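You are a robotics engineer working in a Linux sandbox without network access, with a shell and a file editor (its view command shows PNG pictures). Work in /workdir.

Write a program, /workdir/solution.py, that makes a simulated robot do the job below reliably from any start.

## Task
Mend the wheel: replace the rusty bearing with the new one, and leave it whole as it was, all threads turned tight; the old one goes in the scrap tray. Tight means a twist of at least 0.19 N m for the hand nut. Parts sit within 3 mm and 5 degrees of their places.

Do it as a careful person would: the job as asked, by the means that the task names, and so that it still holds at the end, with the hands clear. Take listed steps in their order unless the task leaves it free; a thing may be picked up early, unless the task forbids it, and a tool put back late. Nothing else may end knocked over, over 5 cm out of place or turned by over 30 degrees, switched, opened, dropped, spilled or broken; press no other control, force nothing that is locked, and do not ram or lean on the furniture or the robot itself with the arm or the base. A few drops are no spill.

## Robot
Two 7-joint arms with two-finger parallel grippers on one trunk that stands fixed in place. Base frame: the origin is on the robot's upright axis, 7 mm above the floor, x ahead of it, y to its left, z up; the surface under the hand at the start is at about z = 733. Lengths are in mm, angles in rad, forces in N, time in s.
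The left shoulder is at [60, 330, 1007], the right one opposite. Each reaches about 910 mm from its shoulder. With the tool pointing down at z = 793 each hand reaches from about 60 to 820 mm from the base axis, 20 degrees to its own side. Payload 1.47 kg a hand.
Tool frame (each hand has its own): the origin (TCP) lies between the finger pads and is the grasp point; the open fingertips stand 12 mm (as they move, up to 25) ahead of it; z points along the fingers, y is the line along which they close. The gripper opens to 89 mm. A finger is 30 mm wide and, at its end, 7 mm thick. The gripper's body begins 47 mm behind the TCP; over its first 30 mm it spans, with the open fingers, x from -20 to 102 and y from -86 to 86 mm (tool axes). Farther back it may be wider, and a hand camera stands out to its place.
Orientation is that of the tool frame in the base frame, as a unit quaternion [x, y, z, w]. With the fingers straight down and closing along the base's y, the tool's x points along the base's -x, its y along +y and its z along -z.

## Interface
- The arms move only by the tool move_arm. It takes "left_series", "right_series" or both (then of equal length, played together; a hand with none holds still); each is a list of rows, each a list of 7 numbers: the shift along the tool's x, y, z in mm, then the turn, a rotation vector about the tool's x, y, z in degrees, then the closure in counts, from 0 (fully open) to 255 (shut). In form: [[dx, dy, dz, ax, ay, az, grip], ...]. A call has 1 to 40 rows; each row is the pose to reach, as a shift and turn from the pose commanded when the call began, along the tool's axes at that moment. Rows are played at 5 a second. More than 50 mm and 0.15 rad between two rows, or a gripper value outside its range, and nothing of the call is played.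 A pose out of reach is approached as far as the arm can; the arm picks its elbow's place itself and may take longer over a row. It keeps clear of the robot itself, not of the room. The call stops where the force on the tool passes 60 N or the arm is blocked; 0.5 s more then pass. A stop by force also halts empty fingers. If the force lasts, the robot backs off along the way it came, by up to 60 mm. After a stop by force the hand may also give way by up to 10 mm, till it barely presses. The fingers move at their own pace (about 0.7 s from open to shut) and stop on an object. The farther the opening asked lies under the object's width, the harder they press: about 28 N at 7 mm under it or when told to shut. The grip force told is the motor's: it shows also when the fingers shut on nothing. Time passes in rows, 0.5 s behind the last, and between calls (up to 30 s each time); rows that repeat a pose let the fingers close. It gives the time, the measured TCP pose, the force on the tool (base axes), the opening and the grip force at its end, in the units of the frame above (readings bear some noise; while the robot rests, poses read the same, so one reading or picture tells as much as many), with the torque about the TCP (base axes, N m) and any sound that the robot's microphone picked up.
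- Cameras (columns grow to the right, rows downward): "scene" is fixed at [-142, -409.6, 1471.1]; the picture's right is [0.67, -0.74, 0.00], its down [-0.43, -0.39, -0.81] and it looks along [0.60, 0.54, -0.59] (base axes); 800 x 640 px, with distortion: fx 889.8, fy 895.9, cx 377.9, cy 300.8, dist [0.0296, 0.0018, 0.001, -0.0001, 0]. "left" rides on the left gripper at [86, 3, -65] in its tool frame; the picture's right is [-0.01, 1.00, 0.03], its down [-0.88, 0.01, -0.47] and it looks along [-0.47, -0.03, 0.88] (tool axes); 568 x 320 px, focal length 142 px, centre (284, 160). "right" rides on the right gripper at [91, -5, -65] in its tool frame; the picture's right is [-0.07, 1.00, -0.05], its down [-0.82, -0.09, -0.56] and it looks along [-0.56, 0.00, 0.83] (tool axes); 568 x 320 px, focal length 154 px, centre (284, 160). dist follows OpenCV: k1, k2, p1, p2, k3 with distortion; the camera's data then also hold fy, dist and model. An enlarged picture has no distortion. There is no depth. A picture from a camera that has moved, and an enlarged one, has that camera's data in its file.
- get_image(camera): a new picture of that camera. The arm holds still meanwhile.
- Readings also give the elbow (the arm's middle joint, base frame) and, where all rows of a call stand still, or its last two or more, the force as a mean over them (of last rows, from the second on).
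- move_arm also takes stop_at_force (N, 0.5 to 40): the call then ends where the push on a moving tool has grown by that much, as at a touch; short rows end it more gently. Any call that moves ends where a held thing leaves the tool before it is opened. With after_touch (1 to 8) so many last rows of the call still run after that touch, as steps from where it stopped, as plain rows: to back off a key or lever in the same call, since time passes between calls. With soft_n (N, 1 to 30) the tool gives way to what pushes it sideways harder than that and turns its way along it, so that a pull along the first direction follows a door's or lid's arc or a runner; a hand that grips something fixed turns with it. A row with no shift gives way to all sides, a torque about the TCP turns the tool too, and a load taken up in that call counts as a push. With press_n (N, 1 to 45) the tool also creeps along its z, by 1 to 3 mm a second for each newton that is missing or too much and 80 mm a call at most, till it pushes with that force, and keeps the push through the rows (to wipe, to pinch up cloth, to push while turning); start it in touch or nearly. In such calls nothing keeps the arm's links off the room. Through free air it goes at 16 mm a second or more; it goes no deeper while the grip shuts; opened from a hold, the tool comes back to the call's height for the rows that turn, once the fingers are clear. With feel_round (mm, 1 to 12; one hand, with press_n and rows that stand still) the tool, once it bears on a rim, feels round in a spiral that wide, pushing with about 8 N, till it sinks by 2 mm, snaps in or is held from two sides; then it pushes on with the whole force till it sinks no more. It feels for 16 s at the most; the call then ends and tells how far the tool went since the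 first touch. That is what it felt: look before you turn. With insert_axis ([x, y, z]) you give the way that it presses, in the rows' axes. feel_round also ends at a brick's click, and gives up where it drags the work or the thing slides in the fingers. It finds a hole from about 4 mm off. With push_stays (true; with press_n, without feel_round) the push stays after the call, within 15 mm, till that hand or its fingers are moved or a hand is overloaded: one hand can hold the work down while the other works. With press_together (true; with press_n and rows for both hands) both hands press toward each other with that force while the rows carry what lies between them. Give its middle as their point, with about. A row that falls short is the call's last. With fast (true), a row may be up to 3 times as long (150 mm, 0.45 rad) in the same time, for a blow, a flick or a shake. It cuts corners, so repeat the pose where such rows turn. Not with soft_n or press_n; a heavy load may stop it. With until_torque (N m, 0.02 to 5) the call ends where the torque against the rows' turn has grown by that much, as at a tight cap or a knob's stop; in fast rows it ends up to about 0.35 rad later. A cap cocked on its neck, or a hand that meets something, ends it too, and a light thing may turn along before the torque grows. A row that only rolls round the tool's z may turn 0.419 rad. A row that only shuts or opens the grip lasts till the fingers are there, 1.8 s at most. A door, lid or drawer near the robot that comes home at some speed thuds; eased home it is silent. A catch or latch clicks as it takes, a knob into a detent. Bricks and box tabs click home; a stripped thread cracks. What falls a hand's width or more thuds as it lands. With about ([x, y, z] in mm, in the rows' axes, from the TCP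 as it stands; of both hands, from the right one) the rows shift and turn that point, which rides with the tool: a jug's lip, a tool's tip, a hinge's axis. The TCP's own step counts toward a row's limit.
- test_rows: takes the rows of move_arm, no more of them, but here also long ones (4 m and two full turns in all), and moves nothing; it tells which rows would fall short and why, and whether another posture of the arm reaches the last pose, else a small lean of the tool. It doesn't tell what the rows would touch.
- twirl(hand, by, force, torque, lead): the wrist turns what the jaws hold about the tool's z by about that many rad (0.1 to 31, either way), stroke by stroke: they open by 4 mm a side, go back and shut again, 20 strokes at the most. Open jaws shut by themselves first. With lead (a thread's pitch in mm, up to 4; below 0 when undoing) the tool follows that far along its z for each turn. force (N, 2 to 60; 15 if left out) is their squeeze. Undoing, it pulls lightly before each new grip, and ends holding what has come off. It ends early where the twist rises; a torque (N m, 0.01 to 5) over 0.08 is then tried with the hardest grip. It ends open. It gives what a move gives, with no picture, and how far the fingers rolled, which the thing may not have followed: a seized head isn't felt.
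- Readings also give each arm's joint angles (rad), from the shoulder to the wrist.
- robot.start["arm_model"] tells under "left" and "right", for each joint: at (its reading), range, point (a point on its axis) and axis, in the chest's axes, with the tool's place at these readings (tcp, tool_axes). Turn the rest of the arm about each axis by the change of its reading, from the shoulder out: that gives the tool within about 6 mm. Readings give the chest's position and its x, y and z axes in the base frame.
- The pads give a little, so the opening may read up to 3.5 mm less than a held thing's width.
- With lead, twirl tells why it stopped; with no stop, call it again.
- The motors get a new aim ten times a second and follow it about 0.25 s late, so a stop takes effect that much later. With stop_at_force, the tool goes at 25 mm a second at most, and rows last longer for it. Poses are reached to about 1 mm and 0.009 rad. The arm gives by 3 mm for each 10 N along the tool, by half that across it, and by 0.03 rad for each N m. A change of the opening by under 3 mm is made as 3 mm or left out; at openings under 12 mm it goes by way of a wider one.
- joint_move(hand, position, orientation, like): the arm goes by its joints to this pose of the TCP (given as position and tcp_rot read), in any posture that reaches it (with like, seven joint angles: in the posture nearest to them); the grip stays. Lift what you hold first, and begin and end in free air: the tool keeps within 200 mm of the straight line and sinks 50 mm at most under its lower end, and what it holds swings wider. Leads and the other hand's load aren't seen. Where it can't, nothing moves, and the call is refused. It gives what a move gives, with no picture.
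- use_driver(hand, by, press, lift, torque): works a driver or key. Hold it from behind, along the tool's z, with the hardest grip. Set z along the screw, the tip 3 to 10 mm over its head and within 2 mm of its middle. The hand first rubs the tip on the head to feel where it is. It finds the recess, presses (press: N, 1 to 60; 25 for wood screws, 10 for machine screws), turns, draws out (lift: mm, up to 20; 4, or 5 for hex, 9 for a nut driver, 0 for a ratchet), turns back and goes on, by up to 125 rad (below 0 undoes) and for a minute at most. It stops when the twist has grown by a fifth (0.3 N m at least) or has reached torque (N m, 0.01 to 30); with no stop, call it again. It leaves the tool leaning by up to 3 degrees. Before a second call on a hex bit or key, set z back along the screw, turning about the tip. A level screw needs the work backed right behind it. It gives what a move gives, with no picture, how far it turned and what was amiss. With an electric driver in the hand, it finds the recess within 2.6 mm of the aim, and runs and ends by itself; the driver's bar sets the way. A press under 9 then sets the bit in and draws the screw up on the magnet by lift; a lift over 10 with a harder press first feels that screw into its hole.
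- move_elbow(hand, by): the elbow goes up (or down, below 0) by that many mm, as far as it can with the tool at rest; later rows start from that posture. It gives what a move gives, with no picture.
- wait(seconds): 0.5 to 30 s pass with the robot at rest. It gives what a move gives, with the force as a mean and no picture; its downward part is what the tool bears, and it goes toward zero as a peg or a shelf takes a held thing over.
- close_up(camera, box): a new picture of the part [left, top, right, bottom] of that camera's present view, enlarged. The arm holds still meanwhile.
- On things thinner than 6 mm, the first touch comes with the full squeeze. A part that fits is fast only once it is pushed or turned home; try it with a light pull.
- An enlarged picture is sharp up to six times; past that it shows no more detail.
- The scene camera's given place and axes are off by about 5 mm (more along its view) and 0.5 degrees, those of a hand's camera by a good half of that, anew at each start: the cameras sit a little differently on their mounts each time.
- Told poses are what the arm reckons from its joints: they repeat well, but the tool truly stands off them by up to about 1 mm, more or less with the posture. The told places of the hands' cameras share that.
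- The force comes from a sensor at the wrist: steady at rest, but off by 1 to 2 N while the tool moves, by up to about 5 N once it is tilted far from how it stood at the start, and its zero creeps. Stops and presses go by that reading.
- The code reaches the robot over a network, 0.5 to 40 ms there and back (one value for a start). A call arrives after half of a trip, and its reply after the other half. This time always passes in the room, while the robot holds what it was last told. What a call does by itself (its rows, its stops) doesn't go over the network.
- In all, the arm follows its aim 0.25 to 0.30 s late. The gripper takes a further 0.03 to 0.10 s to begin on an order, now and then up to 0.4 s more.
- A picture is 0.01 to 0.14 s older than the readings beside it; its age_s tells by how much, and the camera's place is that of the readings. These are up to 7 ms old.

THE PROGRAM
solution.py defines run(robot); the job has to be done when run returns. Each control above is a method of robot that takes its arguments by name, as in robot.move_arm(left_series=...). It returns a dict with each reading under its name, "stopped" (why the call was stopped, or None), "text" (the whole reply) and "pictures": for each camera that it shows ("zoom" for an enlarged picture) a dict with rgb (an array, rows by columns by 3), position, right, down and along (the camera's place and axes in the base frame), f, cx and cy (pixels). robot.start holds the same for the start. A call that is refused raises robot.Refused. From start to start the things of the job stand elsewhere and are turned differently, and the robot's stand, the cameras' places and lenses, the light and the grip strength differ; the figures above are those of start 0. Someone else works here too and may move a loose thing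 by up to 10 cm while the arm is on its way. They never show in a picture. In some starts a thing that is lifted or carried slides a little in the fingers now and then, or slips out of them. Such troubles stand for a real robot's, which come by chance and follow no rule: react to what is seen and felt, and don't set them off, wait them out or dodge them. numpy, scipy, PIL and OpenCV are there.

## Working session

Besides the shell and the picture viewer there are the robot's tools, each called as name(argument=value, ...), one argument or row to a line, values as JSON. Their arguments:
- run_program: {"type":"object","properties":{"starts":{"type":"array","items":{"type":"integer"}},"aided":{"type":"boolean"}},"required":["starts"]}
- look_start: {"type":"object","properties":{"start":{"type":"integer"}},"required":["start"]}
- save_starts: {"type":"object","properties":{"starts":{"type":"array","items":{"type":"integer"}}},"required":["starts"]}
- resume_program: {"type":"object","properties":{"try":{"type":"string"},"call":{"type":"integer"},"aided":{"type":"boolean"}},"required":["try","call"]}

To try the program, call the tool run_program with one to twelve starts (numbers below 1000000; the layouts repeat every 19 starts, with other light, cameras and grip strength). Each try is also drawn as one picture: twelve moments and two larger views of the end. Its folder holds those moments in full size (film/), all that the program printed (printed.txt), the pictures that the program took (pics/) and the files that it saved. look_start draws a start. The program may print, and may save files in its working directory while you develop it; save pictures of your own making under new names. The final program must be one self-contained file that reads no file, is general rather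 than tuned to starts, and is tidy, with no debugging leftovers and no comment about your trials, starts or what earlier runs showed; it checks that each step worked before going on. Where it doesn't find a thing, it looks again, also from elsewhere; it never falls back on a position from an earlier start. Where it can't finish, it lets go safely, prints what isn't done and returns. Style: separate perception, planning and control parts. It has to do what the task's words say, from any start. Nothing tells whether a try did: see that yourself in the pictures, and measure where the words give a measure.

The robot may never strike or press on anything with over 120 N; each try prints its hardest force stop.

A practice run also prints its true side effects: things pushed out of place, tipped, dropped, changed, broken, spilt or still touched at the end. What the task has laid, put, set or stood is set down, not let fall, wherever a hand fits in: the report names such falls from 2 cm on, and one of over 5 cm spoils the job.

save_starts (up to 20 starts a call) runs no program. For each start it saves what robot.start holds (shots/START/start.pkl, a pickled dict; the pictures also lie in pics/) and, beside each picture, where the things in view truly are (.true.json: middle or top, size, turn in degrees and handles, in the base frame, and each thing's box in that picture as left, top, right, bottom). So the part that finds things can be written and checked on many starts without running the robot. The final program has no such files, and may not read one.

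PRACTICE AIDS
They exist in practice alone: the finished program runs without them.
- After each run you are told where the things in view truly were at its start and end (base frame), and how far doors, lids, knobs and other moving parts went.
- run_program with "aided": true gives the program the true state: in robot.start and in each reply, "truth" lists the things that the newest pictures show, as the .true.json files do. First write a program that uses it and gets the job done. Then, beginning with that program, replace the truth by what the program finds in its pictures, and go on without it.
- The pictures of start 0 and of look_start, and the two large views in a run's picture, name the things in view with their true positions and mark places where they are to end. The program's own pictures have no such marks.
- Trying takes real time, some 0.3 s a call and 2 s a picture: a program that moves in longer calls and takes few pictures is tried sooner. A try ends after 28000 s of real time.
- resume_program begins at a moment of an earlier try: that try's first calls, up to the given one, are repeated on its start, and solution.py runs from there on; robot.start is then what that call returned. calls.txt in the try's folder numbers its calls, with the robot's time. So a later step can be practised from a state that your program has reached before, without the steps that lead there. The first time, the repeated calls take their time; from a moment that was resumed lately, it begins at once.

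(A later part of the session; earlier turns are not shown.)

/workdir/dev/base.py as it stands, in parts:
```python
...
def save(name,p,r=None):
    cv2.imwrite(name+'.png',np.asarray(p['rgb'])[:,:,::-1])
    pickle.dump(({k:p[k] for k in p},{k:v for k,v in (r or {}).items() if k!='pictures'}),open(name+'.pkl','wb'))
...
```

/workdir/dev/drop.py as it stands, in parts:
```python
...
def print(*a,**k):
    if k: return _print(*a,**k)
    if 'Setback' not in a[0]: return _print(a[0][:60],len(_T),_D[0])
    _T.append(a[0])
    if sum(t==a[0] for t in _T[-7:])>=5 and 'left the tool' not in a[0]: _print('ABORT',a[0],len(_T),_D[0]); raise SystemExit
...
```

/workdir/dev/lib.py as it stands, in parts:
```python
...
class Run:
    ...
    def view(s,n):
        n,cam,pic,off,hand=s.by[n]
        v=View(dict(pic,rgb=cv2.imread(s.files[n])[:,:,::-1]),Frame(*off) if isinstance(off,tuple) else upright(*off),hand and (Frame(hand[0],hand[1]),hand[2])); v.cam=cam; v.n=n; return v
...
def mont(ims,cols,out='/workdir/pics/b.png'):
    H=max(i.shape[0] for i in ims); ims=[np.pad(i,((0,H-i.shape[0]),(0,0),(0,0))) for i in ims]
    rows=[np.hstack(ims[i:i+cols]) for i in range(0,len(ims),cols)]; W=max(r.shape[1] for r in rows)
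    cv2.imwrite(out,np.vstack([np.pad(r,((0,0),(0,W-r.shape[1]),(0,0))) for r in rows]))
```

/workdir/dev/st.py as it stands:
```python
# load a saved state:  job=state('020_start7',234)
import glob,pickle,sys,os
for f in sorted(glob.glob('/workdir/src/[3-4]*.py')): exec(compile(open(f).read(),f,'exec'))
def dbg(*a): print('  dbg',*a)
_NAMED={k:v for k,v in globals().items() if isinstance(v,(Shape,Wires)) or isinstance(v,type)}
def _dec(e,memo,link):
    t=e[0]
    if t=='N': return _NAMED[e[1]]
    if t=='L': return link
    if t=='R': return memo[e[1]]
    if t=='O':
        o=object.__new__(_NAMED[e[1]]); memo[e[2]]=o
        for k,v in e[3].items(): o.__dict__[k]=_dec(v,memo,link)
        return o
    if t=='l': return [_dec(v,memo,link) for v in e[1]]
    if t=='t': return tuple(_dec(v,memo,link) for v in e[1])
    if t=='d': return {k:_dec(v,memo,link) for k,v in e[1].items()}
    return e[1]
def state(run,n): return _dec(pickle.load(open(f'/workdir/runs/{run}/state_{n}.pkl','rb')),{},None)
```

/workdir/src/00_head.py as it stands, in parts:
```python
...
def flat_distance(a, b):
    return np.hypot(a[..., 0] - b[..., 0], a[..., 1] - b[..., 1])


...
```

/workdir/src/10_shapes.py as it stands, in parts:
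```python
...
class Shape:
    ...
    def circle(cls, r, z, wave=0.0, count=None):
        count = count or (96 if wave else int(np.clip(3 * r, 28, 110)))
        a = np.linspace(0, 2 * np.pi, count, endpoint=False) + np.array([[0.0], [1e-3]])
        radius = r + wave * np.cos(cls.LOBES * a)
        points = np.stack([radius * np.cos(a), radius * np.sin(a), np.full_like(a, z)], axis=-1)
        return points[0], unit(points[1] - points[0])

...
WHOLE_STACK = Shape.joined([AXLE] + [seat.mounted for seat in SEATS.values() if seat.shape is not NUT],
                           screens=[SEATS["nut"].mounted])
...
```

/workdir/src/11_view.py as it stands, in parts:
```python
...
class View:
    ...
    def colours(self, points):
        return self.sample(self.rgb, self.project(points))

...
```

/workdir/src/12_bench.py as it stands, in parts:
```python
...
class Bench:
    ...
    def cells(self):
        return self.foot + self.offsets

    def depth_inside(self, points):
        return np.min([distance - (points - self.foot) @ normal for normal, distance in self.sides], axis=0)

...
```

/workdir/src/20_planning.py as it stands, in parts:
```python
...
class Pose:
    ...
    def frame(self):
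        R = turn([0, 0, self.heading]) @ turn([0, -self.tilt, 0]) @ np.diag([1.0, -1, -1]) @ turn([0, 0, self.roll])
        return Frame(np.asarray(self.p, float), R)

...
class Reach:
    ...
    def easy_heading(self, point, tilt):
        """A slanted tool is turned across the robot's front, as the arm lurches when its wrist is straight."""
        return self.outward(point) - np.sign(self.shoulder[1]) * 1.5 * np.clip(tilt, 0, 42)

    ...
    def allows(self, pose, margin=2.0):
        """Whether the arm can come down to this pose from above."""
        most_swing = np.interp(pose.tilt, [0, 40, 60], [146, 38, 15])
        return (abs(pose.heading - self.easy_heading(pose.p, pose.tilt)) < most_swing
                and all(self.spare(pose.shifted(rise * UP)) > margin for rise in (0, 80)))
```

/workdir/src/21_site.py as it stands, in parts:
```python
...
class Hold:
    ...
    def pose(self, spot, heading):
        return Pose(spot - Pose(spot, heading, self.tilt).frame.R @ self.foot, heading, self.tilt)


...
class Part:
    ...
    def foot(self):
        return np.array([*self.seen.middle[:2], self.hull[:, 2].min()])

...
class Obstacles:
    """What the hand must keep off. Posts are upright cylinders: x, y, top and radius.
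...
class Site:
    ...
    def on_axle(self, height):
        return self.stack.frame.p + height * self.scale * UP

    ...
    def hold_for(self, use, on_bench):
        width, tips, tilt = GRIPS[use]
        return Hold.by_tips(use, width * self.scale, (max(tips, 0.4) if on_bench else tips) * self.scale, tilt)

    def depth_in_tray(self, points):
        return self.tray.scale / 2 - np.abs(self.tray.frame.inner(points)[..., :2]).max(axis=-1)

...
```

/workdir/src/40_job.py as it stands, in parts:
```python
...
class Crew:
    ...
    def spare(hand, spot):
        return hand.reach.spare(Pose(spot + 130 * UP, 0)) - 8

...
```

```bash
cd /workdir && cat src/12_bench.py; ls runs/049_start306 runs/049_start306/pics | head -60; cat build.sh; cat dev/shim.py
```

```text
# ======================================================================================
# Perception: the bench and what lies on it
# ======================================================================================

def stands_out(colours, usable, cell):
    """Which cells of a top view differ from the bench's speckled surface in colour, or lie within an outline."""
    tones = tones_of(cv2.GaussianBlur(colours, (0, 0), 2.2 / cell))
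    u, v = np.meshgrid(*(np.linspace(-1, 1, n) for n in usable.shape), indexing="ij")
    terms = np.dstack([np.ones_like(u), u, v, u * u, u * v, v * v])
    limits = np.array([0.24, 0.11, 0.06])
    odd = (np.abs(tones - np.median(tones[usable], axis=0)) / limits).max(axis=2)
    for _ in range(3):
        plain = usable & (odd < 0.6)
        odd = (np.abs(tones - terms @ np.linalg.lstsq(terms[plain], tones[plain], rcond=None)[0]) / limits).max(axis=2)
    slopes = np.linalg.norm(np.gradient(tones * [1, 2, 3], axis=(0, 1)), axis=(0, 3))
    outlined = ndimage.binary_closing((slopes > 2.8 * np.median(slopes[usable])) & usable, np.ones((3, 3)))
    return (ndimage.binary_opening((odd > 1) & usable, np.ones((3, 3)))
            | ndimage.binary_erosion(ndimage.binary_fill_holes(outlined), np.ones((5, 5))))


class Bench:
    """The bench top: its height, and its outline as far back as the leaflet."""
    CELL, SPAN = 2.5, 520.0

    def __init__(self, views, foot):
        self.foot = np.array(foot, float)
        ticks = np.arange(-self.SPAN, self.SPAN + 1, self.CELL)
        self.offsets = np.dstack([*np.meshgrid(ticks, ticks, indexing="ij"), np.zeros((len(ticks),) * 2)])
        self.sides = self._find_sides(views)

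    @property
    def z(self):
        return self.foot[2]

    @property
    def cells(self):
        return self.foot + self.offsets

    def depth_inside(self, points):
        return np.min([distance - (points - self.foot) @ normal for normal, distance in self.sides], axis=0)

    def _find_sides(self, views):
        """Left, front, right and leaflet side: straight edges that fall together in all top views."""
        slopes = []
        for view in views:
            seen = ndimage.binary_erosion(view.sees(self.cells), iterations=4)
            seen &= np.linalg.norm(self.offsets, axis=2) < self.SPAN
            logs = np.log(cv2.GaussianBlur(view.colours(self.cells), (0, 0), 1.2) + 6)
            tones = np.dstack([logs.mean(axis=2), 3 * (logs[..., 1] - logs[..., 2]), 3 * (logs[..., 1] - logs[..., 0])])
            slopes.append((self.offsets[seen][:, :2], np.stack(np.gradient(tones, axis=(0, 1)), axis=-1)[seen]))
        bins = int(self.SPAN / self.CELL) + 1

        def profile(angle):
            normal = turn([0, 0, angle])[:2, 0]
            tangent = normal[::-1] * [1, -1]
            strengths = []
            for offsets, slope in slopes:
                near = (np.abs(offsets @ tangent) < 200) & (offsets @ normal > 90)
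                index = (offsets[near] @ normal / self.CELL).astype(int)
                across, along = slope[near] @ normal, slope[near] @ tangent
                steps = across / np.sqrt((across ** 2 + 4 * along ** 2).sum(axis=1, keepdims=True) + 0.012 ** 2)
                count = np.bincount(index, minlength=bins)
                mean = np.linalg.norm([np.bincount(index, step, bins) for step in steps.T], axis=0) / (count + 15)
                strengths.append(ndimage.maximum_filter1d(mean, 3))
            return np.sort(strengths, axis=0)[-2] + 0.3 * np.mean(strengths, axis=0)

        def side(angle, strength):
            return turn([0, 0, angle])[:, 0], self.CELL * (np.argmax(strength > 0.75 * strength.max()) + 1)

        def frame_strength(back):
            return sum(profile(back + quarter).max() for quarter in (90, 180, 270))

        back = max(np.arange(-60, 61, 3.0), key=frame_strength)
        back = max(back + np.arange(-2, 2.1, 1.0), key=frame_strength)
        back = max((a for a in back + np.array([-90, 0, 90]) if abs(a) < 75), key=lambda a: self._clutter(slopes, a))
        leaflet = max(back + np.arange(-14, 15, 1.0), key=lambda angle: profile(angle)[:int(320 / self.CELL)].max())
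        return [side(angle, profile(angle)) for angle in (back + 90, back + 180, back + 270, leaflet)]

    @staticmethod
    def _clutter(slopes, angle):
        """How much print shows beyond the wheel in that direction."""
        normal = turn([0, 0, angle])[:2, 0]
        busy = [np.linalg.norm(slope[(np.abs(offsets @ (normal[::-1] * [1, -1])) < 150) & (offsets @ normal > 170)
                                     & (offsets @ normal < 330), 0], axis=1) > 0.04 for offsets, slope in slopes]
        return np.concatenate(busy).mean()

    def _behind_stack(self, view, girth):
        eye = view.frame.p - self.foot
        return np.any([np.linalg.norm((self.offsets + (eye - self.offsets) * z / eye[2])[..., :2], axis=2) < r
                       for r, z in ((girth, 65), (girth, 90), (28, 115), (15, 145))], axis=0)

    def covered(self, views, girth):
        """The cells that differ from the bare bench, or that no view shows. girth is the stack's radius."""
        inside = self.depth_inside(self.cells) > 8
        votes = np.zeros(inside.shape, int)
        for view in views:
            seen = view.sees(self.cells) & inside & ~self._behind_stack(view, girth)
            marks = ndimage.binary_dilation(stands_out(view.colours(self.cells), seen, self.CELL), iterations=2)
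            votes += np.where(ndimage.binary_fill_holes(marks), 2, -3) * seen
        return inside & (votes >= 0)


def spot_tray(views, places):
    """The likeliest pose of the tray's square rim, with its middle at one of the places."""
    rim = places.mean(axis=0)
    guesses = []
    for size, yaw in itertools.product((101, 109, 117), np.arange(0, 90, 6.0)):
        R = turn([0, 0, yaw])
        points, along = rim + size * TRAY.points @ R.T, TRAY.along @ R.T
        scores = np.mean([view.agreement(points, along, places - rim, 2.2) for view in views], axis=0)
        guesses.append(Sighting(TRAY, Frame(places[scores.argmax()], R), size, float(scores.max())))
    return max(guesses, key=lambda guess: guess.score)


def best_of(views, fits):
    """The fit that accounts for the most edges, less those that it claims in vain."""
    return max(fits, key=lambda fit: fit.score + sum(
        (match.weights - 0.3)[match.shown].sum() for match in Match.all_in(views, fit, 0.7)) / (50 * len(views)))


def poses_about(shape, scale, middle, leans):
    """A part with its middle at a point and its axis leaning by each of these angles, all round."""
    turns = [turn(way * UP) @ turn([0, lean, 0]) @ turn(spin * UP)
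             for lean in leans if lean <= 90 or shape in (CAP, BEARING)
             for way in np.linspace(0, 360, int(20 * np.sin(np.radians(lean))) + 1, endpoint=False)
             for spin in ((0, 11, 22, 34) if shape is NUT else (0,))]
    return [Sighting(shape, Frame(middle - R[:, 2] * scale * shape.height / 2, R), scale) for R in turns]


def find_standing(views, shape, scale, spot, reach):
    """The best fit of a part that stands on either end within reach of a spot."""
    guesses = poses_about(shape, scale, spot + scale * shape.height / 2 * UP, (0, 180))
    guesses = scan(views, guesses, lattice(FLAT, reach, 2.0), 1.1)[:3]
    guesses = scan(views, guesses, lattice(FLAT, 4, 1.0), 0.7)
    return best_of(views, [refine(views, guess, FLAT, [UP]) for guess in guesses])


def find_fallen(views, shape, scale, middle, reach, tries):
    """The best fit of a part that lies in any way within reach of a point, in views that know what to expect."""
    shifts = (lattice(FLAT, reach, 3.0)[:, None] + lattice([UP], 12, 3.0)).reshape(-1, 3)
    likely = np.ones(len(shifts))
    for view in views:
        size = int(1.5 * shape.radius * view.pixels_per_mm(middle)) + 1
        strange, shown = view.probe(cv2.blur(view.strange, (size, size)), middle[None], shifts)
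        likely = np.minimum(likely, np.where(shown, strange, 1)[:, 0])
    shifts = shifts[likely >= min(0.6 * likely.max(), 0.2)]
    guesses = scan(views, poses_about(shape, scale, middle, range(0, 181, 18)), shifts, 1.5)
    guesses = scan(views, guesses[:tries ** 2], lattice(np.eye(3), 3, 1.0), 0.7)
    unlike = [guess for i, guess in enumerate(guesses)
              if sum(guess.axis @ other.axis > 0.85 for other in guesses[:i]) < 2]
    return best_of(views, [refine(views, guess, np.eye(3), np.eye(3), reaches=(2.5, 1.8, 1.2, 0.8))
                           for guess in unlike[:tries]])


def find_on_axle(view, stack, name, filled):
    """The fit of the part in one of the filled seats, with its frame at its lower end. The wheel may be cocked."""
    seat, others = SEATS[name], tuple(other for other in filled if other != name)
    shape = Shape.joined([seat.mounted], screens=[built_up(others)]).moved(-seat.foot)
    seated = Sighting(shape, stack.frame.shifted(seat.foot * stack.scale * UP), stack.scale)
    if seat.shape is WASHER:
        return refine([view], scan([view], [seated], lattice(FLAT, 6, 1.0), 0.7)[0], FLAT)
    axes, reach, step = {NUT: ([UP], 20, 5), WHEEL: (FLAT, 6, 2)}.get(seat.shape, (FLAT[:0], 0, 1))
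    guesses = [replace(seated, frame=Frame(seated.frame.p, turn(vector))) for vector in lattice(axes, reach, step)]
    guess = scan([view], guesses, np.arange(-2, AXLE.height - seat.foot, 0.5)[:, None] * UP, 0.7)[0]
    found = refine([view], guess, [UP], axes, reaches=(1.2, 0.8, 0.6))
    return found if found.score > 0.6 else refine([view], found, np.eye(3), np.eye(3))


def find_in_hand(view, guess):
    """The fit of a held part where it was gripped, and its best fit anywhere between the pads."""
    x, y, z = view.hand[0].R.T
    slid = scan([view], [guess.turned(a * y) for a in range(-18, 19, 6)], lattice([x, z], 9, 1.0), 0.7)[0]
    return refine([view], guess, [x, y, z], reaches=(0.8, 0.6)), refine([view], slid, [x, y, z], [y])


runs/049_start306:
calls.txt
film
film.png
pics
printed.txt
solution.py

runs/049_start306/pics:
000_left.json
000_left.png
000_right.json
000_right.png
000_scene.json
000_scene.png
001_left.json
001_left.png
002_right.json
002_right.png
003_scene.json
003_scene.png
010_left.json
010_left.png
011_right.json
011_right.png
012_left.json
012_left.png
013_zoom.json
013_zoom.png
014_zoom.json
014_zoom.png
015_right.json
015_right.png
016_zoom.json
016_zoom.png
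017_zoom.json
017_zoom.png
018_zoom.json
018_zoom.png
019_zoom.json
019_zoom.png
029_right.json
029_right.png
030_zoom.json
030_zoom.png
034_right.json
034_right.png
035_zoom.json
035_zoom.png
038_right.json
038_right.png
039_zoom.json
039_zoom.png
040_right.json
040_right.png
041_zoom.json
041_zoom.png
042_zoom.json
042_zoom.png
046_left.json
#!/bin/bash
# build.sh [run call] : development build ; build.sh final : clean build
cd /workdir
if [ "$1" = final ]; then cat src/*.py | grep -v '^ *dbg(' > solution.py; python -m py_compile solution.py; exit; fi
cat src/*.py dev/shim.py > solution.py
if [ -n "$1" ]; then python -c "
import base64,zlib
print('RESUME=($2,',repr(base64.b64encode(zlib.compress(open('runs/$1/state_$2.pkl','rb').read())).decode()),')')" >> solution.py; else echo 'RESUME=None' >> solution.py; fi
[ -n "$3" ] && cat $3 >> solution.py
python -m py_compile solution.py

# ---- dev shim ----
import pickle as _pk, time as _time
np.set_printoptions(precision=2, suppress=True, linewidth=170)
_LOG=open('log.txt','w'); _VIEWS=[]; _N=[0]; MAXCALLS=1000
def dbg(*a):
    print(f'#{_N[0]}',*a,file=_LOG,flush=True)
def offered(giver,taker):
    o=replace(giver.part.seen, frame=giver.tool @ giver.carried)
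    view = taker.camera.close_up(o.middle, 35)
    found = refine([view], scan([view], [o], lattice(np.eye(3), 5, 1), 0.7)[0], np.eye(3))
    return (found.middle - o.middle) @ taker.tool.R, found.score
_print=print
def print(*a,**k):
    _print(*a,**k) if k else _print(*[str(x).replace('arm did not get there: stopped in row','').replace('Setback: the','!')[:64] for x in a])
_call=Link.call
def _c(self,name,**kw):
    if _N[0]>MAXCALLS: _print('CALL CAP'); raise SystemExit
    r=_call(self,name,**kw); _N[0]+=1
    if 'left_position' in r:
        for h in ('left','right'):
            if h+'_series' in kw or kw.get('hand')==h or (name=='wait' and r[h+'_finger_force']>5):
                F=Frame(np.array(r[h+'_position']),Rotation.from_quat(r[h+'_tcp_rot']).as_matrix()); P=Pose.of(F)
                extra=[l for l in r['text'].split('\n') if not l.startswith(('left_','right_','chest','t:','stops so far','left joints','right joints'))]
                dbg(f"   {name[:5]} {h[0]} t={r['t']} p={F.p} h={P.heading:.1f} tl={P.tilt:.1f} F={r[h+'_ft_force']} Mz={r[h+'_moment'][2]} o={r[h+'_opening']} q={np.round(r[h+'_joint angles'],1)}",
                    {k:v for k,v in kw.items() if not k.endswith('series')} or '', [e.replace('the force on the tool changed by as much as was asked','dF').split('; the commanded')[0][:150] for e in extra] or '')
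    return r
Link.call=_c
_view=Camera._view
def _v(self,picture):
    v=_view(self,picture); v.n=_N[0]
    _VIEWS.append((_N[0],self.name,{k:x for k,x in picture.items() if k!='rgb'},(self.mount.p,self.mount.R),v.hand and (v.hand[0].p,v.hand[0].R,v.hand[1])))
    return v
Camera._view=_v
_run=run
def run(robot):
    t=_time.time(); c=_time.process_time()
    try: _run(robot)
    except SystemExit: pass
    finally:
        _pk.dump(_VIEWS,open('views.pkl','wb')); dbg('real',_time.time()-t,'cpu',_time.process_time()-c)

# ---- state saving for resume ----
import io as _io, os as _os
def _named():
    g=globals(); d={k:v for k,v in g.items() if isinstance(v,(Shape,Wires)) or (isinstance(v,type) and v.__module__==Shape.__module__)}
    return d
def _enc(o,memo):
    for k,v in _NAMED.items():
        if v is o: return ('N',k)
    if isinstance(o,Link): return ('L',)
    if type(o).__name__ in _NAMED and type(o) is _NAMED[type(o).__name__]:
        if id(o) in memo: return ('R',id(o))
        memo[id(o)]=1; return ('O',type(o).__name__,id(o),{k:_enc(v,memo) for k,v in o.__dict__.items()})
    if isinstance(o,list): return ('l',[_enc(v,memo) for v in o])
    if isinstance(o,tuple): return ('t',[_enc(v,memo) for v in o])
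    if isinstance(o,dict): return ('d',{k:_enc(v,memo) for k,v in o.items()})
    return ('v',o)
def _dec(e,memo,link):
    t=e[0]
    if t=='N': return _NAMED[e[1]]
    if t=='L': return link
    if t=='R': return memo[e[1]]
    if t=='O':
        o=object.__new__(_NAMED[e[1]]); memo[e[2]]=o
        for k,v in e[3].items(): o.__dict__[k]=_dec(v,memo,link)
        return o
    if t=='l': return [_dec(v,memo,link) for v in e[1]]
    if t=='t': return tuple(_dec(v,memo,link) for v in e[1])
    if t=='d': return {k:_dec(v,memo,link) for k,v in e[1].items()}
    return e[1]
_NAMED=_named()
_step=Job.step; _init=Job.__init__
def _s(self):
    _pk.dump(_enc(self,{}),open(f'state_{_N[0]}.pkl','wb')); dbg('STEP t=',self.link.readings['t'])
    return _step(self)
Job.step=_s
def _i(self,robot):
    if RESUME is None: return _init(self,robot)
    self.__dict__.update(_dec(_pk.loads(__import__('zlib').decompress(__import__('base64').b64decode(RESUME[1]))),{},Link(robot)).__dict__); _N[0]=RESUME[0]
    self.link.call('wait',seconds=0.5)
Job.__init__=_i
```

```bash
cd /workdir && ls runs/049_start306/pics | grep png | tr '\n' ' '; cut -c1-150 runs/049_start306/calls.txt | sed -n 1,90p | awk '{print $1,$2,$3,$4,$5,$6}' | tr '\n' ';'; cat dev/fb.py; python - <<'E'
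from PIL import Image
r='runs/049_start306/pics/'
a=Image.open(r+'003_scene.png').resize((600,480)); b=Image.open(r+'011_right.png'); c=Image.open(r+'010_left.png')
W=Image.new('RGB',(1168,640)); W.paste(a,(0,0)); W.paste(b,(600,0)); W.paste(c,(600,320)); W.save('pics/x306.png')
E
```

```text
000_left.png 000_right.png 000_scene.png 001_left.png 002_right.png 003_scene.png 010_left.png 011_right.png 012_left.png 013_zoom.png 014_zoom.png 015_right.png 016_zoom.png 017_zoom.png 018_zoom.png 019_zoom.png 029_right.png 030_zoom.png 034_right.png 035_zoom.png 038_right.png 039_zoom.png 040_right.png 041_zoom.png 042_zoom.png 046_left.png 047_right.png 048_left.png 049_zoom.png 050_left.png 051_zoom.png 052_zoom.png 055_left.png 056_right.png 057_zoom.png 058_zoom.png 059_zoom.png 060_zoom.png 061_zoom.png 062_zoom.png 063_zoom.png 064_zoom.png 065_zoom.png 066_zoom.png 067_zoom.png 068_zoom.png 069_zoom.png 070_zoom.png 071_zoom.png 072_zoom.png 073_zoom.png 074_zoom.png 075_zoom.png 076_zoom.png 077_zoom.png 079_zoom.png 080_zoom.png 081_zoom.png 082_zoom.png 083_zoom.png 084_zoom.png 085_zoom.png 086_zoom.png 087_zoom.png 088_zoom.png 089_zoom.png 090_zoom.png 091_zoom.png 092_zoom.png 093_zoom.png 097_right.png 099_right.png 100_zoom.png 1 0.0 s get_image  ;2 0.1 s get_image  ;3 0.2 s get_image  ;4 5.0 s move_arm  ;5 5.7 s move_arm  ;6 10.3 s move_arm  ;7 11.0 s move_arm  ;8 11.0 s get_image  ;9 11.0 s get_image  ;10 11.0 s get_image  ;11 11.1 s close_up  ;12 11.1 s close_up  ;13 11.2 s get_image  ;14 11.2 s close_up  ;15 11.2 s close_up  ;16 11.4 s close_up  ;17 11.4 s close_up  ;18 19.9 s move_arm  ;19 24.1 s move_arm  ;20 26.6 s move_arm  ;21 28.8 s move_arm  ;22 34.0 s move_arm  ;23 36.2 s move_arm  ;24 36.2 s get_image  ;25 36.2 s close_up  ;26 41.3 s move_arm  ;27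 43.5 s move_arm  ;28 43.5 s get_image  ;29 43.5 s close_up  ;30 47.3 s move_arm  ;31 47.3 s get_image  ;32 47.3 s close_up  ;33 47.5 s get_image  ;34 47.5 s close_up  ;35 47.5 s close_up  ;36 50.1 s move_arm  ;37 52.6 s move_arm  ;38 52.6 s get_image  ;39 52.7 s get_image  ;40 52.7 s get_image  ;41 52.7 s close_up  ;42 52.7 s get_image  ;43 52.7 s close_up  ;44 52.7 s close_up  ;45 53.6 s move_arm  ;46 54.4 s move_arm  ;47 54.4 s get_image  ;48 54.4 s get_image  ;49 55.1 s close_up  ;50 55.1 s close_up  ;51 55.4 s close_up  ;52 55.4 s close_up  ;53 55.7 s close_up  ;54 55.7 s close_up  ;55 56.0 s close_up  ;56 56.0 s close_up  ;57 56.2 s close_up  ;58 56.2 s close_up  ;59 56.5 s close_up  ;60 56.5 s close_up  ;61 56.8 s close_up  ;62 56.8 s close_up  ;63 57.0 s close_up  ;64 57.1 s close_up  ;65 57.3 s close_up  ;66 57.3 s close_up  ;67 57.6 s close_up  ;68 57.6 s close_up  ;69 57.8 s close_up  ;70 57.9 s close_up  ;71 58.1 s close_up  ;72 58.1 s close_up  ;73 58.3 s close_up  ;74 58.4 s close_up  ;75 58.6 s close_up  ;76 58.6 s close_up  ;77 58.9 s close_up  ;78 58.9 s close_up  ;79 59.1 s close_up  ;80 59.1 s close_up  ;81 59.4 s close_up  ;82 59.4 s close_up  ;83 59.7 s close_up  ;84 59.7 s close_up  ;85 62.4 s move_arm  ;86 64.9 s move_arm  ;87 64.9 s get_image  ;88 67.3 s move_arm  ;89 67.3 s get_image  ;90 67.3 s close_up  ;exec(open('/workdir/dev/lib.py').read()); exec(open('/workdir/dev/st.py').read())
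def cases(runs):
    for r in runs:
        R=Run(r); sts=sorted(int(f.split('_')[-1][:-4]) for f in glob.glob(R.d+'state_*.pkl'))
        for l in open(R.d+'log.txt'):
            m=re.match(r'#(\d+) fallen ([a-z ]+) \[',l)
            if not m: continue
            n=int(m[1]); s0=max(s for s in sts if s<n); j=state(r,s0); part=next(p for p in j.site.loose if p.name==m[2])
            ks=[k for k in sorted(R.by) if s0<k<=n][1::2]
            yield r,n,j,part,[R.view(k).expect(j.site.surfaces(part)) for k in ks]
```

View /workdir/pics/x306.png

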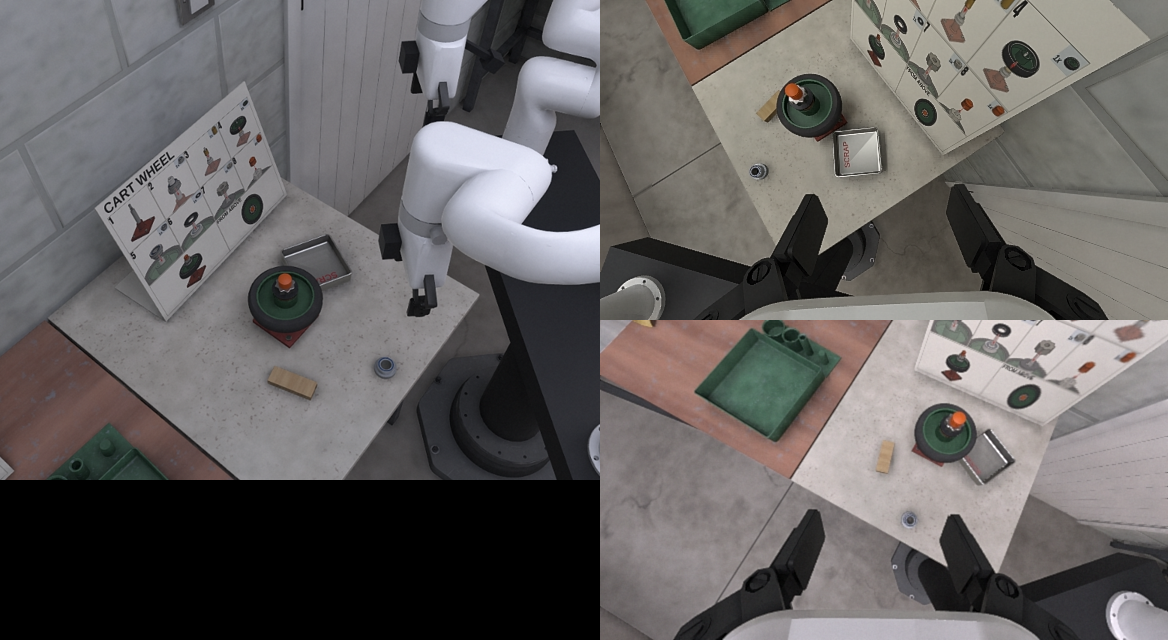

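```bash
cd /workdir && ./build.sh && sed -i 's/MAXCALLS=1000/MAXCALLS=125/' solution.py
```

```text
(no output)
```

run_program(
  starts=[306],
)

```text
start 306: the program ran to its end; ended at 136 s after 126 calls; force stops 0; side effects: none; picture: runs/050_start306/film.png
truly, at the start (base frame, mm): 
truly, at the end (base frame, mm): tyred wheel middle [613.0, 7.0, 816.0], turned -134.0 degrees; bearing middle [438.0, 132.0, 751.0], turned 46.0 degrees; thrust washer middle [613.0, 7.0, 851.0], turned -134.0 degrees; hand nut middle [613.0, 7.0, 860.0], turned 11.0 degrees; axle cap middle [613.0, 7.0, 877.0], turned -134.0 degrees; scrap tray top [542.0, -107.0, 745.0], turned 19.0 degrees
truly, parts that move: light switch rocker turns from -7 (shut) to 7 (open) degrees: 7 at the start, 7 to 7 on the way, 7 at the end
!re is no free place on the bench
!re is no free place on the bench
!re is no free place on the bench
!re is no free place on the bench
!re is no free place on the bench
!re is no free place on the bench
!re is no free place on the bench
!re is no free place on the bench
!re is no free place on the bench
!re is no free place on the bench
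!re is no free place on the bench
!re is no free place on the bench
!re is no free place on the bench
!re is no free place on the bench
!re is no free place on the bench
!re is no free place on the bench
!re is no free place on the bench
!re is no free place on the bench
!re is no free place on the bench
!re is no free place on the bench
!re is no free place on the bench
!re is no free place on the bench
!re is no free place on the bench
!re is no free place on the bench
!re is no free place on the bench
Not done: the rusty bearing is not in the scrap tray; the new be
```

```bash
cd /workdir && grep -E "map|far|stack|found|tray|bench" runs/050_start306/log.txt | head -12 | cut -c1-220; ls runs/050_start306 | tr '\n' ' '; grep -h " map " runs/048_start*/log.txt | cut -c1-200 | head -5; cat dev/lib.py dev/st.py; sed -n 1,200p src/20_planning.py
```

```text
#17 far [611.49   5.59 743.56] 0.9376353168920826 0.8541925353828634
#17 map [ 536.49 -109.41  773.56] 109 0.6624526431823675 [(45, np.float64(277.5)), (135, np.float64(260.0)), (-135, np.float64(282.5)), (-41, np.float64(170.0))]
#21 bench 743.5615499975688 -2.161549997568727
#35 stack [613.14   6.97 741.4 ] 0.9411552732997466 0.8834652481305626
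#48 map [ 536.49 -109.41  771.4 ] 109 0.6624526431823675 [(45, np.float64(277.5)), (135, np.float64(260.0)), (-135, np.float64(282.5)), (-41, np.float64(170.0))]
#86 found new bearing [437.89 132.14 750.81] [0. 0. 1.] 0.8872677704712596
#89 tray [ 540.49 -113.41  771.4 ] [ 4. -4.  0.] 101 0.9485185059799197
#97 TROUBLE there is no free place on the bench 
#99 TROUBLE there is no free place on the bench 
#100 TROUBLE there is no free place on the bench 
#101 TROUBLE there is no free place on the bench 
#102 TROUBLE there is no free place on the bench 
calls.txt film film.png log.txt pics printed.txt solution.py state_0.pkl state_100.pkl state_101.pkl state_102.pkl state_103.pkl state_104.pkl state_105.pkl state_106.pkl state_107.pkl state_108.pkl state_109.pkl state_110.pkl state_111.pkl state_112.pkl state_113.pkl state_114.pkl state_115.pkl state_116.pkl state_117.pkl state_118.pkl state_119.pkl state_120.pkl state_121.pkl state_122.pkl state_17.pkl state_44.pkl state_86.pkl state_89.pkl state_97.pkl state_99.pkl views.pkl #16 map [557.79 -97.29 765.51] 101 0.6143258731344451 [(92, np.float64(280.0)), (-178, np.float64(262.5)), (-88, np.float64(282.5)), (-6, np.float64(130.0))]
#46 map [557.79 -97.29 764.6 ] 101 0.6143258731344451 [(92, np.float64(280.0)), (-178, np.float64(262.5)), (-88, np.float64(282.5)), (-6, np.float64(130.0))]
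#16 map [528.72 -95.46 778.13] 101 0.6098849835543318 [(87, np.float64(280.0)), (177, np.float64(262.5)), (-93, np.float64(285.0)), (-8, np.float64(107.5))]
#46 map [528.72 -95.46 776.  ] 101 0.6098849835543318 [(87, np.float64(280.0)), (177, np.float64(262.5)), (-93, np.float64(285.0)), (-8, np.float64(107.5))]
#16 map [337.39 -93.79 776.63] 117 0.5794942000322691 [(85, np.float64(282.5)), (175, np.float64(265.0)), (-95, np.float64(285.0)), (-5, np.float64(110.0))]
import glob,pickle,re,json,os,sys,time
for f in sorted(glob.glob('/workdir/src/[0-2]*.py')): exec(compile(open(f).read(),f,'exec'))
np.set_printoptions(precision=2,suppress=True,linewidth=170)
class Run:
    def __init__(s,name):
        s.d=f'/workdir/runs/{name}/'; s.meta=pickle.load(open(s.d+'views.pkl','rb'))
        fs=[f for f in sorted(glob.glob(s.d+'pics/*.json'),key=lambda f:int(os.path.basename(f).split('_')[0])) if 'true' not in f and not os.path.basename(f).startswith('000')]
        s.files={}; j=0
        for m in s.meta:
            while True:
                c=json.load(open(fs[j])); j+=1
                if np.allclose(c['position'],m[2]['position']) and c['f']==m[2]['f'] and c['cx']==m[2]['cx']: break
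            s.files[m[0]]=fs[j-1][:-5]+'.png'
        s.by={m[0]:m for m in s.meta}
    def view(s,n):
        n,cam,pic,off,hand=s.by[n]
        v=View(dict(pic,rgb=cv2.imread(s.files[n])[:,:,::-1]),Frame(*off) if isinstance(off,tuple) else upright(*off),hand and (Frame(hand[0],hand[1]),hand[2])); v.cam=cam; v.n=n; return v
def draw(v,*ss,h=320,label=''):
    im=np.ascontiguousarray(v.rgb[:,:,::-1]).astype(np.uint8)
    for s,col in zip(ss,[(0,255,0),(0,0,255),(255,0,255),(255,255,0)]*9):
        if s is None: continue
        for u in v.project(s.edges(v)[0]): cv2.circle(im,tuple((u*4).round().astype(int)),3,col,-1,cv2.LINE_AA,2)
    im=cv2.resize(im,(int(im.shape[1]*h/im.shape[0]),h),interpolation=cv2.INTER_AREA)
    cv2.putText(im,f"{getattr(v,'n','')} {label}",(3,14),0,0.5,(0,255,255),1); return im
def mont(ims,cols,out='/workdir/pics/b.png'):
    H=max(i.shape[0] for i in ims); ims=[np.pad(i,((0,H-i.shape[0]),(0,0),(0,0))) for i in ims]
    rows=[np.hstack(ims[i:i+cols]) for i in range(0,len(ims),cols)]; W=max(r.shape[1] for r in rows)
    cv2.imwrite(out,np.vstack([np.pad(r,((0,0),(0,W-r.shape[1]),(0,0))) for r in rows]))
# load a saved state:  job=state('020_start7',234)
import glob,pickle,sys,os
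for f in sorted(glob.glob('/workdir/src/[3-4]*.py')): exec(compile(open(f).read(),f,'exec'))
def dbg(*a): print('  dbg',*a)
_NAMED={k:v for k,v in globals().items() if isinstance(v,(Shape,Wires)) or isinstance(v,type)}
def _dec(e,memo,link):
    t=e[0]
    if t=='N': return _NAMED[e[1]]
    if t=='L': return link
    if t=='R': return memo[e[1]]
    if t=='O':
        o=object.__new__(_NAMED[e[1]]); memo[e[2]]=o
        for k,v in e[3].items(): o.__dict__[k]=_dec(v,memo,link)
        return o
    if t=='l': return [_dec(v,memo,link) for v in e[1]]
    if t=='t': return tuple(_dec(v,memo,link) for v in e[1])
    if t=='d': return {k:_dec(v,memo,link) for k,v in e[1].items()}
    return e[1]
def state(run,n): return _dec(pickle.load(open(f'/workdir/runs/{run}/state_{n}.pkl','rb')),{},None)
# ======================================================================================
# Planning
# ======================================================================================

@dataclass(frozen=True)
class Pose:
    """A tool pose. heading is the compass direction of the camera's side, and is not wrapped.

    tilt leans the fingers from straight down toward the heading; roll turns the tool about them.
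    """
    p: np.ndarray
    heading: float
    tilt: float = 0.0
    roll: float = 0.0

    @property
    def frame(self):
        R = turn([0, 0, self.heading]) @ turn([0, -self.tilt, 0]) @ np.diag([1.0, -1, -1]) @ turn([0, 0, self.roll])
        return Frame(np.asarray(self.p, float), R)

    @staticmethod
    def of(frame, near=None):
        heading, roll = (near.heading, near.roll) if near else (0.0, 0.0)
        R = frame.R @ turn([0, 0, -roll])
        heading += wrap(bearing_of(R[:, 1]) + 90 - heading)
        return Pose(frame.p, heading, float(np.degrees(np.arctan2(R[2, 0], -R[2, 2]))), roll)

    def shifted(self, by):
        return replace(self, p=self.p + np.asarray(by, float))

    def backed(self, by):
        return self.shifted(-by * self.frame.R[:, 2])

    def at_height(self, z):
        return self.shifted((z - self.p[2]) * UP)

    def angle_to(self, other):
        return float(np.hypot(abs(other.heading - self.heading) + abs(other.roll - self.roll), other.tilt - self.tilt))

    def steps_to(self, goal, step, swing):
        count = int(max(np.linalg.norm(goal.p - self.p) / step, self.angle_to(goal) / swing)) + 1
        ends = [np.array([*pose.p, pose.heading, pose.tilt, pose.roll]) for pose in (self, goal)]
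        return [Pose(v[:3], *v[3:]) for v in np.linspace(*ends, count + 1)[1:]]


class Reach:
    """What one arm can reach, from the lengths of its links."""
    FOLDED, LEAST_BEND = 125.0, 55.0

    def __init__(self, start, name):
        model = start["arm_model"][name]
        joints = np.array(model["point"], float)
        self.shoulder = np.array(start["chest position"]) + joints[0]
        self.upper_arm, self.forearm = np.linalg.norm(joints[[3, 4]] - joints[[0, 3]], axis=1)
        hand, fingers = np.array(model["tcp"]) - joints[4], np.array(model["axis"][6])
        self.hand_length = abs(hand @ fingers)
        self.hand_offset = np.linalg.norm(np.cross(hand, fingers))

    def outward(self, point):
        """The heading at which the wrist's last joint is in the middle of its range."""
        return bearing_of(point - self.shoulder)

    def easy_heading(self, point, tilt):
        """A slanted tool is turned across the robot's front, as the arm lurches when its wrist is straight."""
        return self.outward(point) - np.sign(self.shoulder[1]) * 1.5 * np.clip(tilt, 0, 42)

    def spare(self, pose):
        """By how much the arm could stretch, fold and straighten its wrist farther than this pose needs."""
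        fingers = pose.frame.R[:, 2]
        wrist = pose.p - self.hand_length * fingers - self.shoulder
        span = np.hypot(wrist @ fingers, np.linalg.norm(np.cross(wrist, fingers)) - self.hand_offset)
        bend = np.linalg.norm(wrist - self.forearm * fingers) - self.upper_arm - self.hand_offset
        return min(self.upper_arm + self.forearm - span, span - self.FOLDED, bend - self.LEAST_BEND)

    def stretch(self, points):
        """How far these points lie beyond easy reach."""
        length = self.upper_arm + self.forearm + self.hand_offset
        return np.maximum(flat_distance(points, self.shoulder) - 0.87 * length, 0)

    def allows(self, pose, margin=2.0):
        """Whether the arm can come down to this pose from above."""
        most_swing = np.interp(pose.tilt, [0, 40, 60], [146, 38, 15])
        return (abs(pose.heading - self.easy_heading(pose.p, pose.tilt)) < most_swing
                and all(self.spare(pose.shifted(rise * UP)) > margin for rise in (0, 80)))
```

```bash
cd /workdir && cat > dev/map.py <<'E'
exec(open('/workdir/dev/fb.py').read())
def drawmap(job,views,marks=(),out='/workdir/pics/map.png'):
    site=job.site; b=site.bench; ims=[]
    for v in views:
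        im=np.ascontiguousarray(v.colours(b.cells)[:,:,::-1]).astype(np.uint8)
        im[b.depth_inside(b.cells)<0]//=2
        px=lambda p:(int((p[1]-b.foot[1]+b.SPAN)/b.CELL),int((p[0]-b.foot[0]+b.SPAN)/b.CELL))
        for p in site.clutter: cv2.circle(im,px(p),0,(0,0,255),-1)
        for ps,col in marks:
            for p in ps: cv2.circle(im,px(p),1,col,-1)
        ims.append(im[::-1,::-1])
    cv2.imwrite(out,np.hstack(ims))
E
python - <<'E'
exec(open('/workdir/dev/map.py').read())
r='050_start306'; R=Run(r); j=state(r,97); s=j.site
print(j.worker.name, len(s.clutter), s.girth)
spots = s.bench.cells[::4, ::4].reshape(-1, 3); radius=s.girth
spots = spots[(s.bench.depth_inside(spots) > max(55, radius + 5)) & (s.depth_in_tray(spots) < 0)]
o = Obstacles(s)
posts = np.vstack([o.known, o.unknown, (*s.on_axle(0), WHOLE_STACK.radius * s.scale)])
room = (flat_distance(spots[:, None], posts) - posts[:, 3]).min(axis=1) - radius
free=spots[room>3]; hold=s.hold_for('wheel',True)
ok={h.name:[p for p in free if h.reach.allows(hold.pose(p,h.reach.easy_heading(p,0)),12)] for h in j.hands}
print(len(free),{k:len(v) for k,v in ok.items()},[j.spare(h,s.stack.frame.p) for h in j.hands])
print([k for k in R.by if 44<k<50])
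drawmap(j,[R.view(47),R.view(48)],[(free,(0,255,0)),(ok['left'],(255,0,0))])
E
```

```text
right 1118 70.58664549748099
56 {'left': 11, 'right': 0} [np.float64(65.4874762115686), np.float64(58.40514008304592)]
[47, 48, 49]
```

View /workdir/pics/map.png

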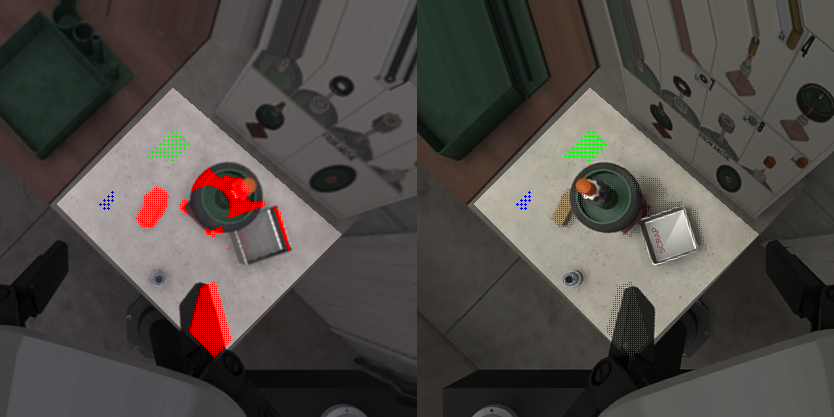

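```bash
cd /workdir && cat > dev/roomstat.py <<'E'
exec(open('/workdir/dev/map.py').read())
def count(j,edge=None):
    s=j.site; spots = s.bench.cells[::4, ::4].reshape(-1, 3); radius=WHOLE_STACK.radius*s.scale
    spots = spots[(s.bench.depth_inside(spots) > (edge or max(55, radius + 5))) & (s.depth_in_tray(spots) < 0)]
    o = Obstacles(s)
    posts = np.vstack([o.known, o.unknown, (*s.on_axle(0), WHOLE_STACK.radius * s.scale)])
    room = (flat_distance(spots[:, None], posts) - posts[:, 3]).min(axis=1) - radius
    free=spots[room>3]; hold=s.hold_for('wheel',True)
    return [sum(h.reach.allows(hold.pose(p,h.reach.easy_heading(p,0)),12) for p in free) for h in j.hands]
if __name__=='__main__':
  rows=[]
  for d in sys.argv[1:]:
    for p in glob.glob(f'/workdir/runs/{d}_start*'):
        r=os.path.basename(p); sts=sorted(int(f.split('_')[-1][:-4]) for f in glob.glob(p+'/state_*.pkl'))
        if len(sts)<6: continue
        try:
            a,b=state(r,sts[1]),state(r,sts[4]); n=int(r.split('start')[1])
            rows.append((n%19,n,b.worker.name[0],[int(b.spare(h,b.site.stack.frame.p)) for h in b.hands],count(a),count(b),count(b,55)))
        except Exception as e: print(r,e)
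  last=None
  for r in sorted(rows):
    w=int(r[2]=='r')
    print(('\nL%d %s:'%(r[0],r[3]) if r[0]!=last else '')+f" {r[1]}{r[2]} {r[4][w]}/{r[5][w]}/{r[6][w]}({r[5][1-w]})",end=''); last=r[0]
E
python dev/roomstat.py 050 048 046 040 039 038 037 036
```

```text
L0 [194, 127]: 228l 111/116/253(43)
L1 [210, 77]: 229l 96/85/138(38)
L2 [65, 58]: 230l 89/29/82(0) 306r 70/0/1(11)
L3 [79, 46]: 155l 3/0/0(1) 212l 92/98/178(75) 231l 99/95/176(90)
L4 [146, 89]: 213l 111/107/234(81)
L5 [136, 64]: 157l 9/30/86(39) 214l 96/112/224(72)
L6 [25, -39]: 158l 122/137/257(76) 215l 118/117/235(67) 234l 128/143/267(76)
L7 [187, 145]: 159l 0/0/15(0) 216l 97/75/129(57) 235l 94/99/181(81) 254l 103/108/179(83)
L8 [159, 149]: 217l 120/101/238(65)
L9 [182, 77]: 142l 0/0/0(0) 161l 0/0/3(0) 218l 89/71/160(9)
L10 [93, 120]: 162r 0/0/0(0) 219r 57/65/145(95)
L11 [151, 104]: 220l 83/44/133(16)
L12 [165, 77]: 221l 84/70/169(63)
L13 [132, 204]: 222r 42/48/147(48)
L14 [152, 164]: 223r 68/80/156(81)
L15 [110, 145]: 148r 0/0/0(0) 167r 0/10/19(11) 224r 38/13/51(27) 243r 39/13/45(26)
L16 [105, 58]: 225l 60/53/75(0)
L17 [136, 21]: 226l 51/63/150(24)
L18 [62, 53]: 227l 57/28/88(25)
```

```bash
cd /workdir && ls -d runs/0{36,37,38,39,40}_* | tr '\n' ' '; for s in 159 142 161 162 148 155; do for d in runs/0{36,37,38,39,40}_start$s; do [ -d $d ] && { echo $d; grep -E " map |set down wheel" $d/log.txt | head -3 | sed 's/np.float64//g' | cut -c1-170; tail -1 $d/printed.txt; }; done; done
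```

```text
runs/036_start136 runs/036_start141 runs/036_start142 runs/036_start144 runs/036_start145 runs/036_start146 runs/036_start147 runs/036_start148 runs/036_start149 runs/036_start150 runs/036_start151 runs/036_start152 runs/037_start153 runs/037_start156 runs/038_start153 runs/038_start157 runs/039_start154 runs/039_start155 runs/039_start158 runs/039_start159 runs/039_start160 runs/039_start161 runs/039_start162 runs/039_start163 runs/039_start164 runs/039_start167 runs/040_start158 runs/039_start159
#16 map [480.89 -95.58 767.92] 101 0.5515821868458174 [(88, (280.0)), (178, (262.5)), (-92, (285.0)), (0, (142.5))]
#47 map [480.89 -95.58 768.4 ] 101 0.5515821868458174 [(88, (280.0)), (178, (262.5)), (-92, (285.0)), (0, (142.5))]
#188 map [486.85 -95.98 768.4 ] 102.6411456022109 0.7867746971310147 [(88, (280.0)), (178, (262.5)), (-92, (285.0)), (0, (142.5))]
The wheel is mended. 8 5
runs/036_start142
#16 map [554.21 -32.06 770.88] 101 0.5118290657408592 [(93, (280.0)), (-177, (265.0)), (-87, (285.0)), (2, (130.0))]
#47 map [554.21 -32.06 771.8 ] 101 0.5118290657408592 [(93, (280.0)), (-177, (265.0)), (-87, (285.0)), (2, (130.0))]
#220 set down wheel [524.21 292.94 741.8 ] -4.579287581027673
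The wheel is mended.
runs/039_start161
#16 map [554.74 -30.71 772.41] 101 0.5346139848664736 [(93, (277.5)), (-177, (262.5)), (-87, (282.5)), (3, (127.5))]
#50 map [554.74 -30.71 772.  ] 101 0.5346139848664736 [(93, (277.5)), (-177, (262.5)), (-87, (282.5)), (3, (127.5))]
#201 map [561.55 -17.76 772.  ] 102.77993924328294 0.9235222754328468 [(93, (277.5)), (-177, (262.5)), (-87, (282.5)), (3, (127.5))]
The wheel is mended. 5 4
runs/039_start162
#16 map [ 378.61 -200.24  769.82] 101 0.688963814386402 [(90, (285.0)), (180, (265.0)), (-90, (285.0)), (-6, (120.0))]
#46 map [ 378.61 -200.24  771.6 ] 101 0.688963814386402 [(90, (285.0)), (180, (265.0)), (-90, (285.0)), (-6, (120.0))]
#88 map [ 377.85 -200.09  771.6 ] 100.38432635465088 0.9743071193063132 [(90, (285.0)), (180, (265.0)), (-90, (285.0)), (-6, (120.0))]
ABORT Setback: a finger met something beside the nut 8 5
runs/036_start148
#16 map [ 517.91 -175.17  763.52] 109 0.5724203936869093 [(86, (285.0)), (176, (262.5)), (-94, (282.5)), (-3, (137.5))]
#47 map [ 517.91 -175.17  767.8 ] 109 0.5724203936869093 [(86, (285.0)), (176, (262.5)), (-94, (282.5)), (-3, (137.5))]
#199 set down wheel [392.91 -40.17 737.8 ] 41.043718011537905
Not done: the new bearing is not in the wheel; the lower bearing
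runs/039_start155
#16 map [513.91  99.62 762.12] 101 0.6740132045767104 [(47, (280.0)), (137, (265.0)), (-133, (285.0)), (-29, (150.0))]
#46 map [513.91  99.62 762.4 ] 101 0.6740132045767104 [(47, (280.0)), (137, (265.0)), (-133, (285.0)), (-29, (150.0))]
#221 map [515.01  98.45 762.4 ] 99.42022290462076 0.8718203636782667 [(47, (280.0)), (137, (265.0)), (-133, (285.0)), (-29, (150.0))]
The wheel is mended. 4 2
```

```bash
cd /workdir && python - <<'E'
exec(open('/workdir/dev/map.py').read())
ims=[]
for r in ['039_start159','048_start216','036_start142','039_start161','048_start218','039_start162','048_start219','048_start224']:
    if not os.path.exists('runs/'+r): r=r.replace('048','046')
    sts=sorted(int(f.split('_')[-1][:-4]) for f in glob.glob(f'runs/{r}/state_*.pkl')); s=state(r,sts[4]).site; b=s.bench
    im=np.full(b.cells.shape,255,np.uint8); im[b.depth_inside(b.cells)<0]=128
    px=lambda p:(int((p[1]-b.foot[1]+b.SPAN)/b.CELL),int((p[0]-b.foot[0]+b.SPAN)/b.CELL))
    for p in s.clutter: cv2.circle(im,px(p),1,(0,0,255),-1)
    for p in Obstacles(s).known: cv2.circle(im,px(p),int(p[3]/2.5),(255,0,0),-1)
    im=np.ascontiguousarray(im[::-1,::-1][130:340,70:345]); cv2.putText(im,r,(3,14),0,0.5,(0,0,0),1); ims.append(im)
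mont(ims,4,'pics/map.png')
E
diff <(sed -n '/^def stands_out/,/^class Bench/p' runs/039_start159/solution.py) <(sed -n '/^def stands_out/,/^class Bench/p' src/12_bench.py)
```

```text
(no output)
```

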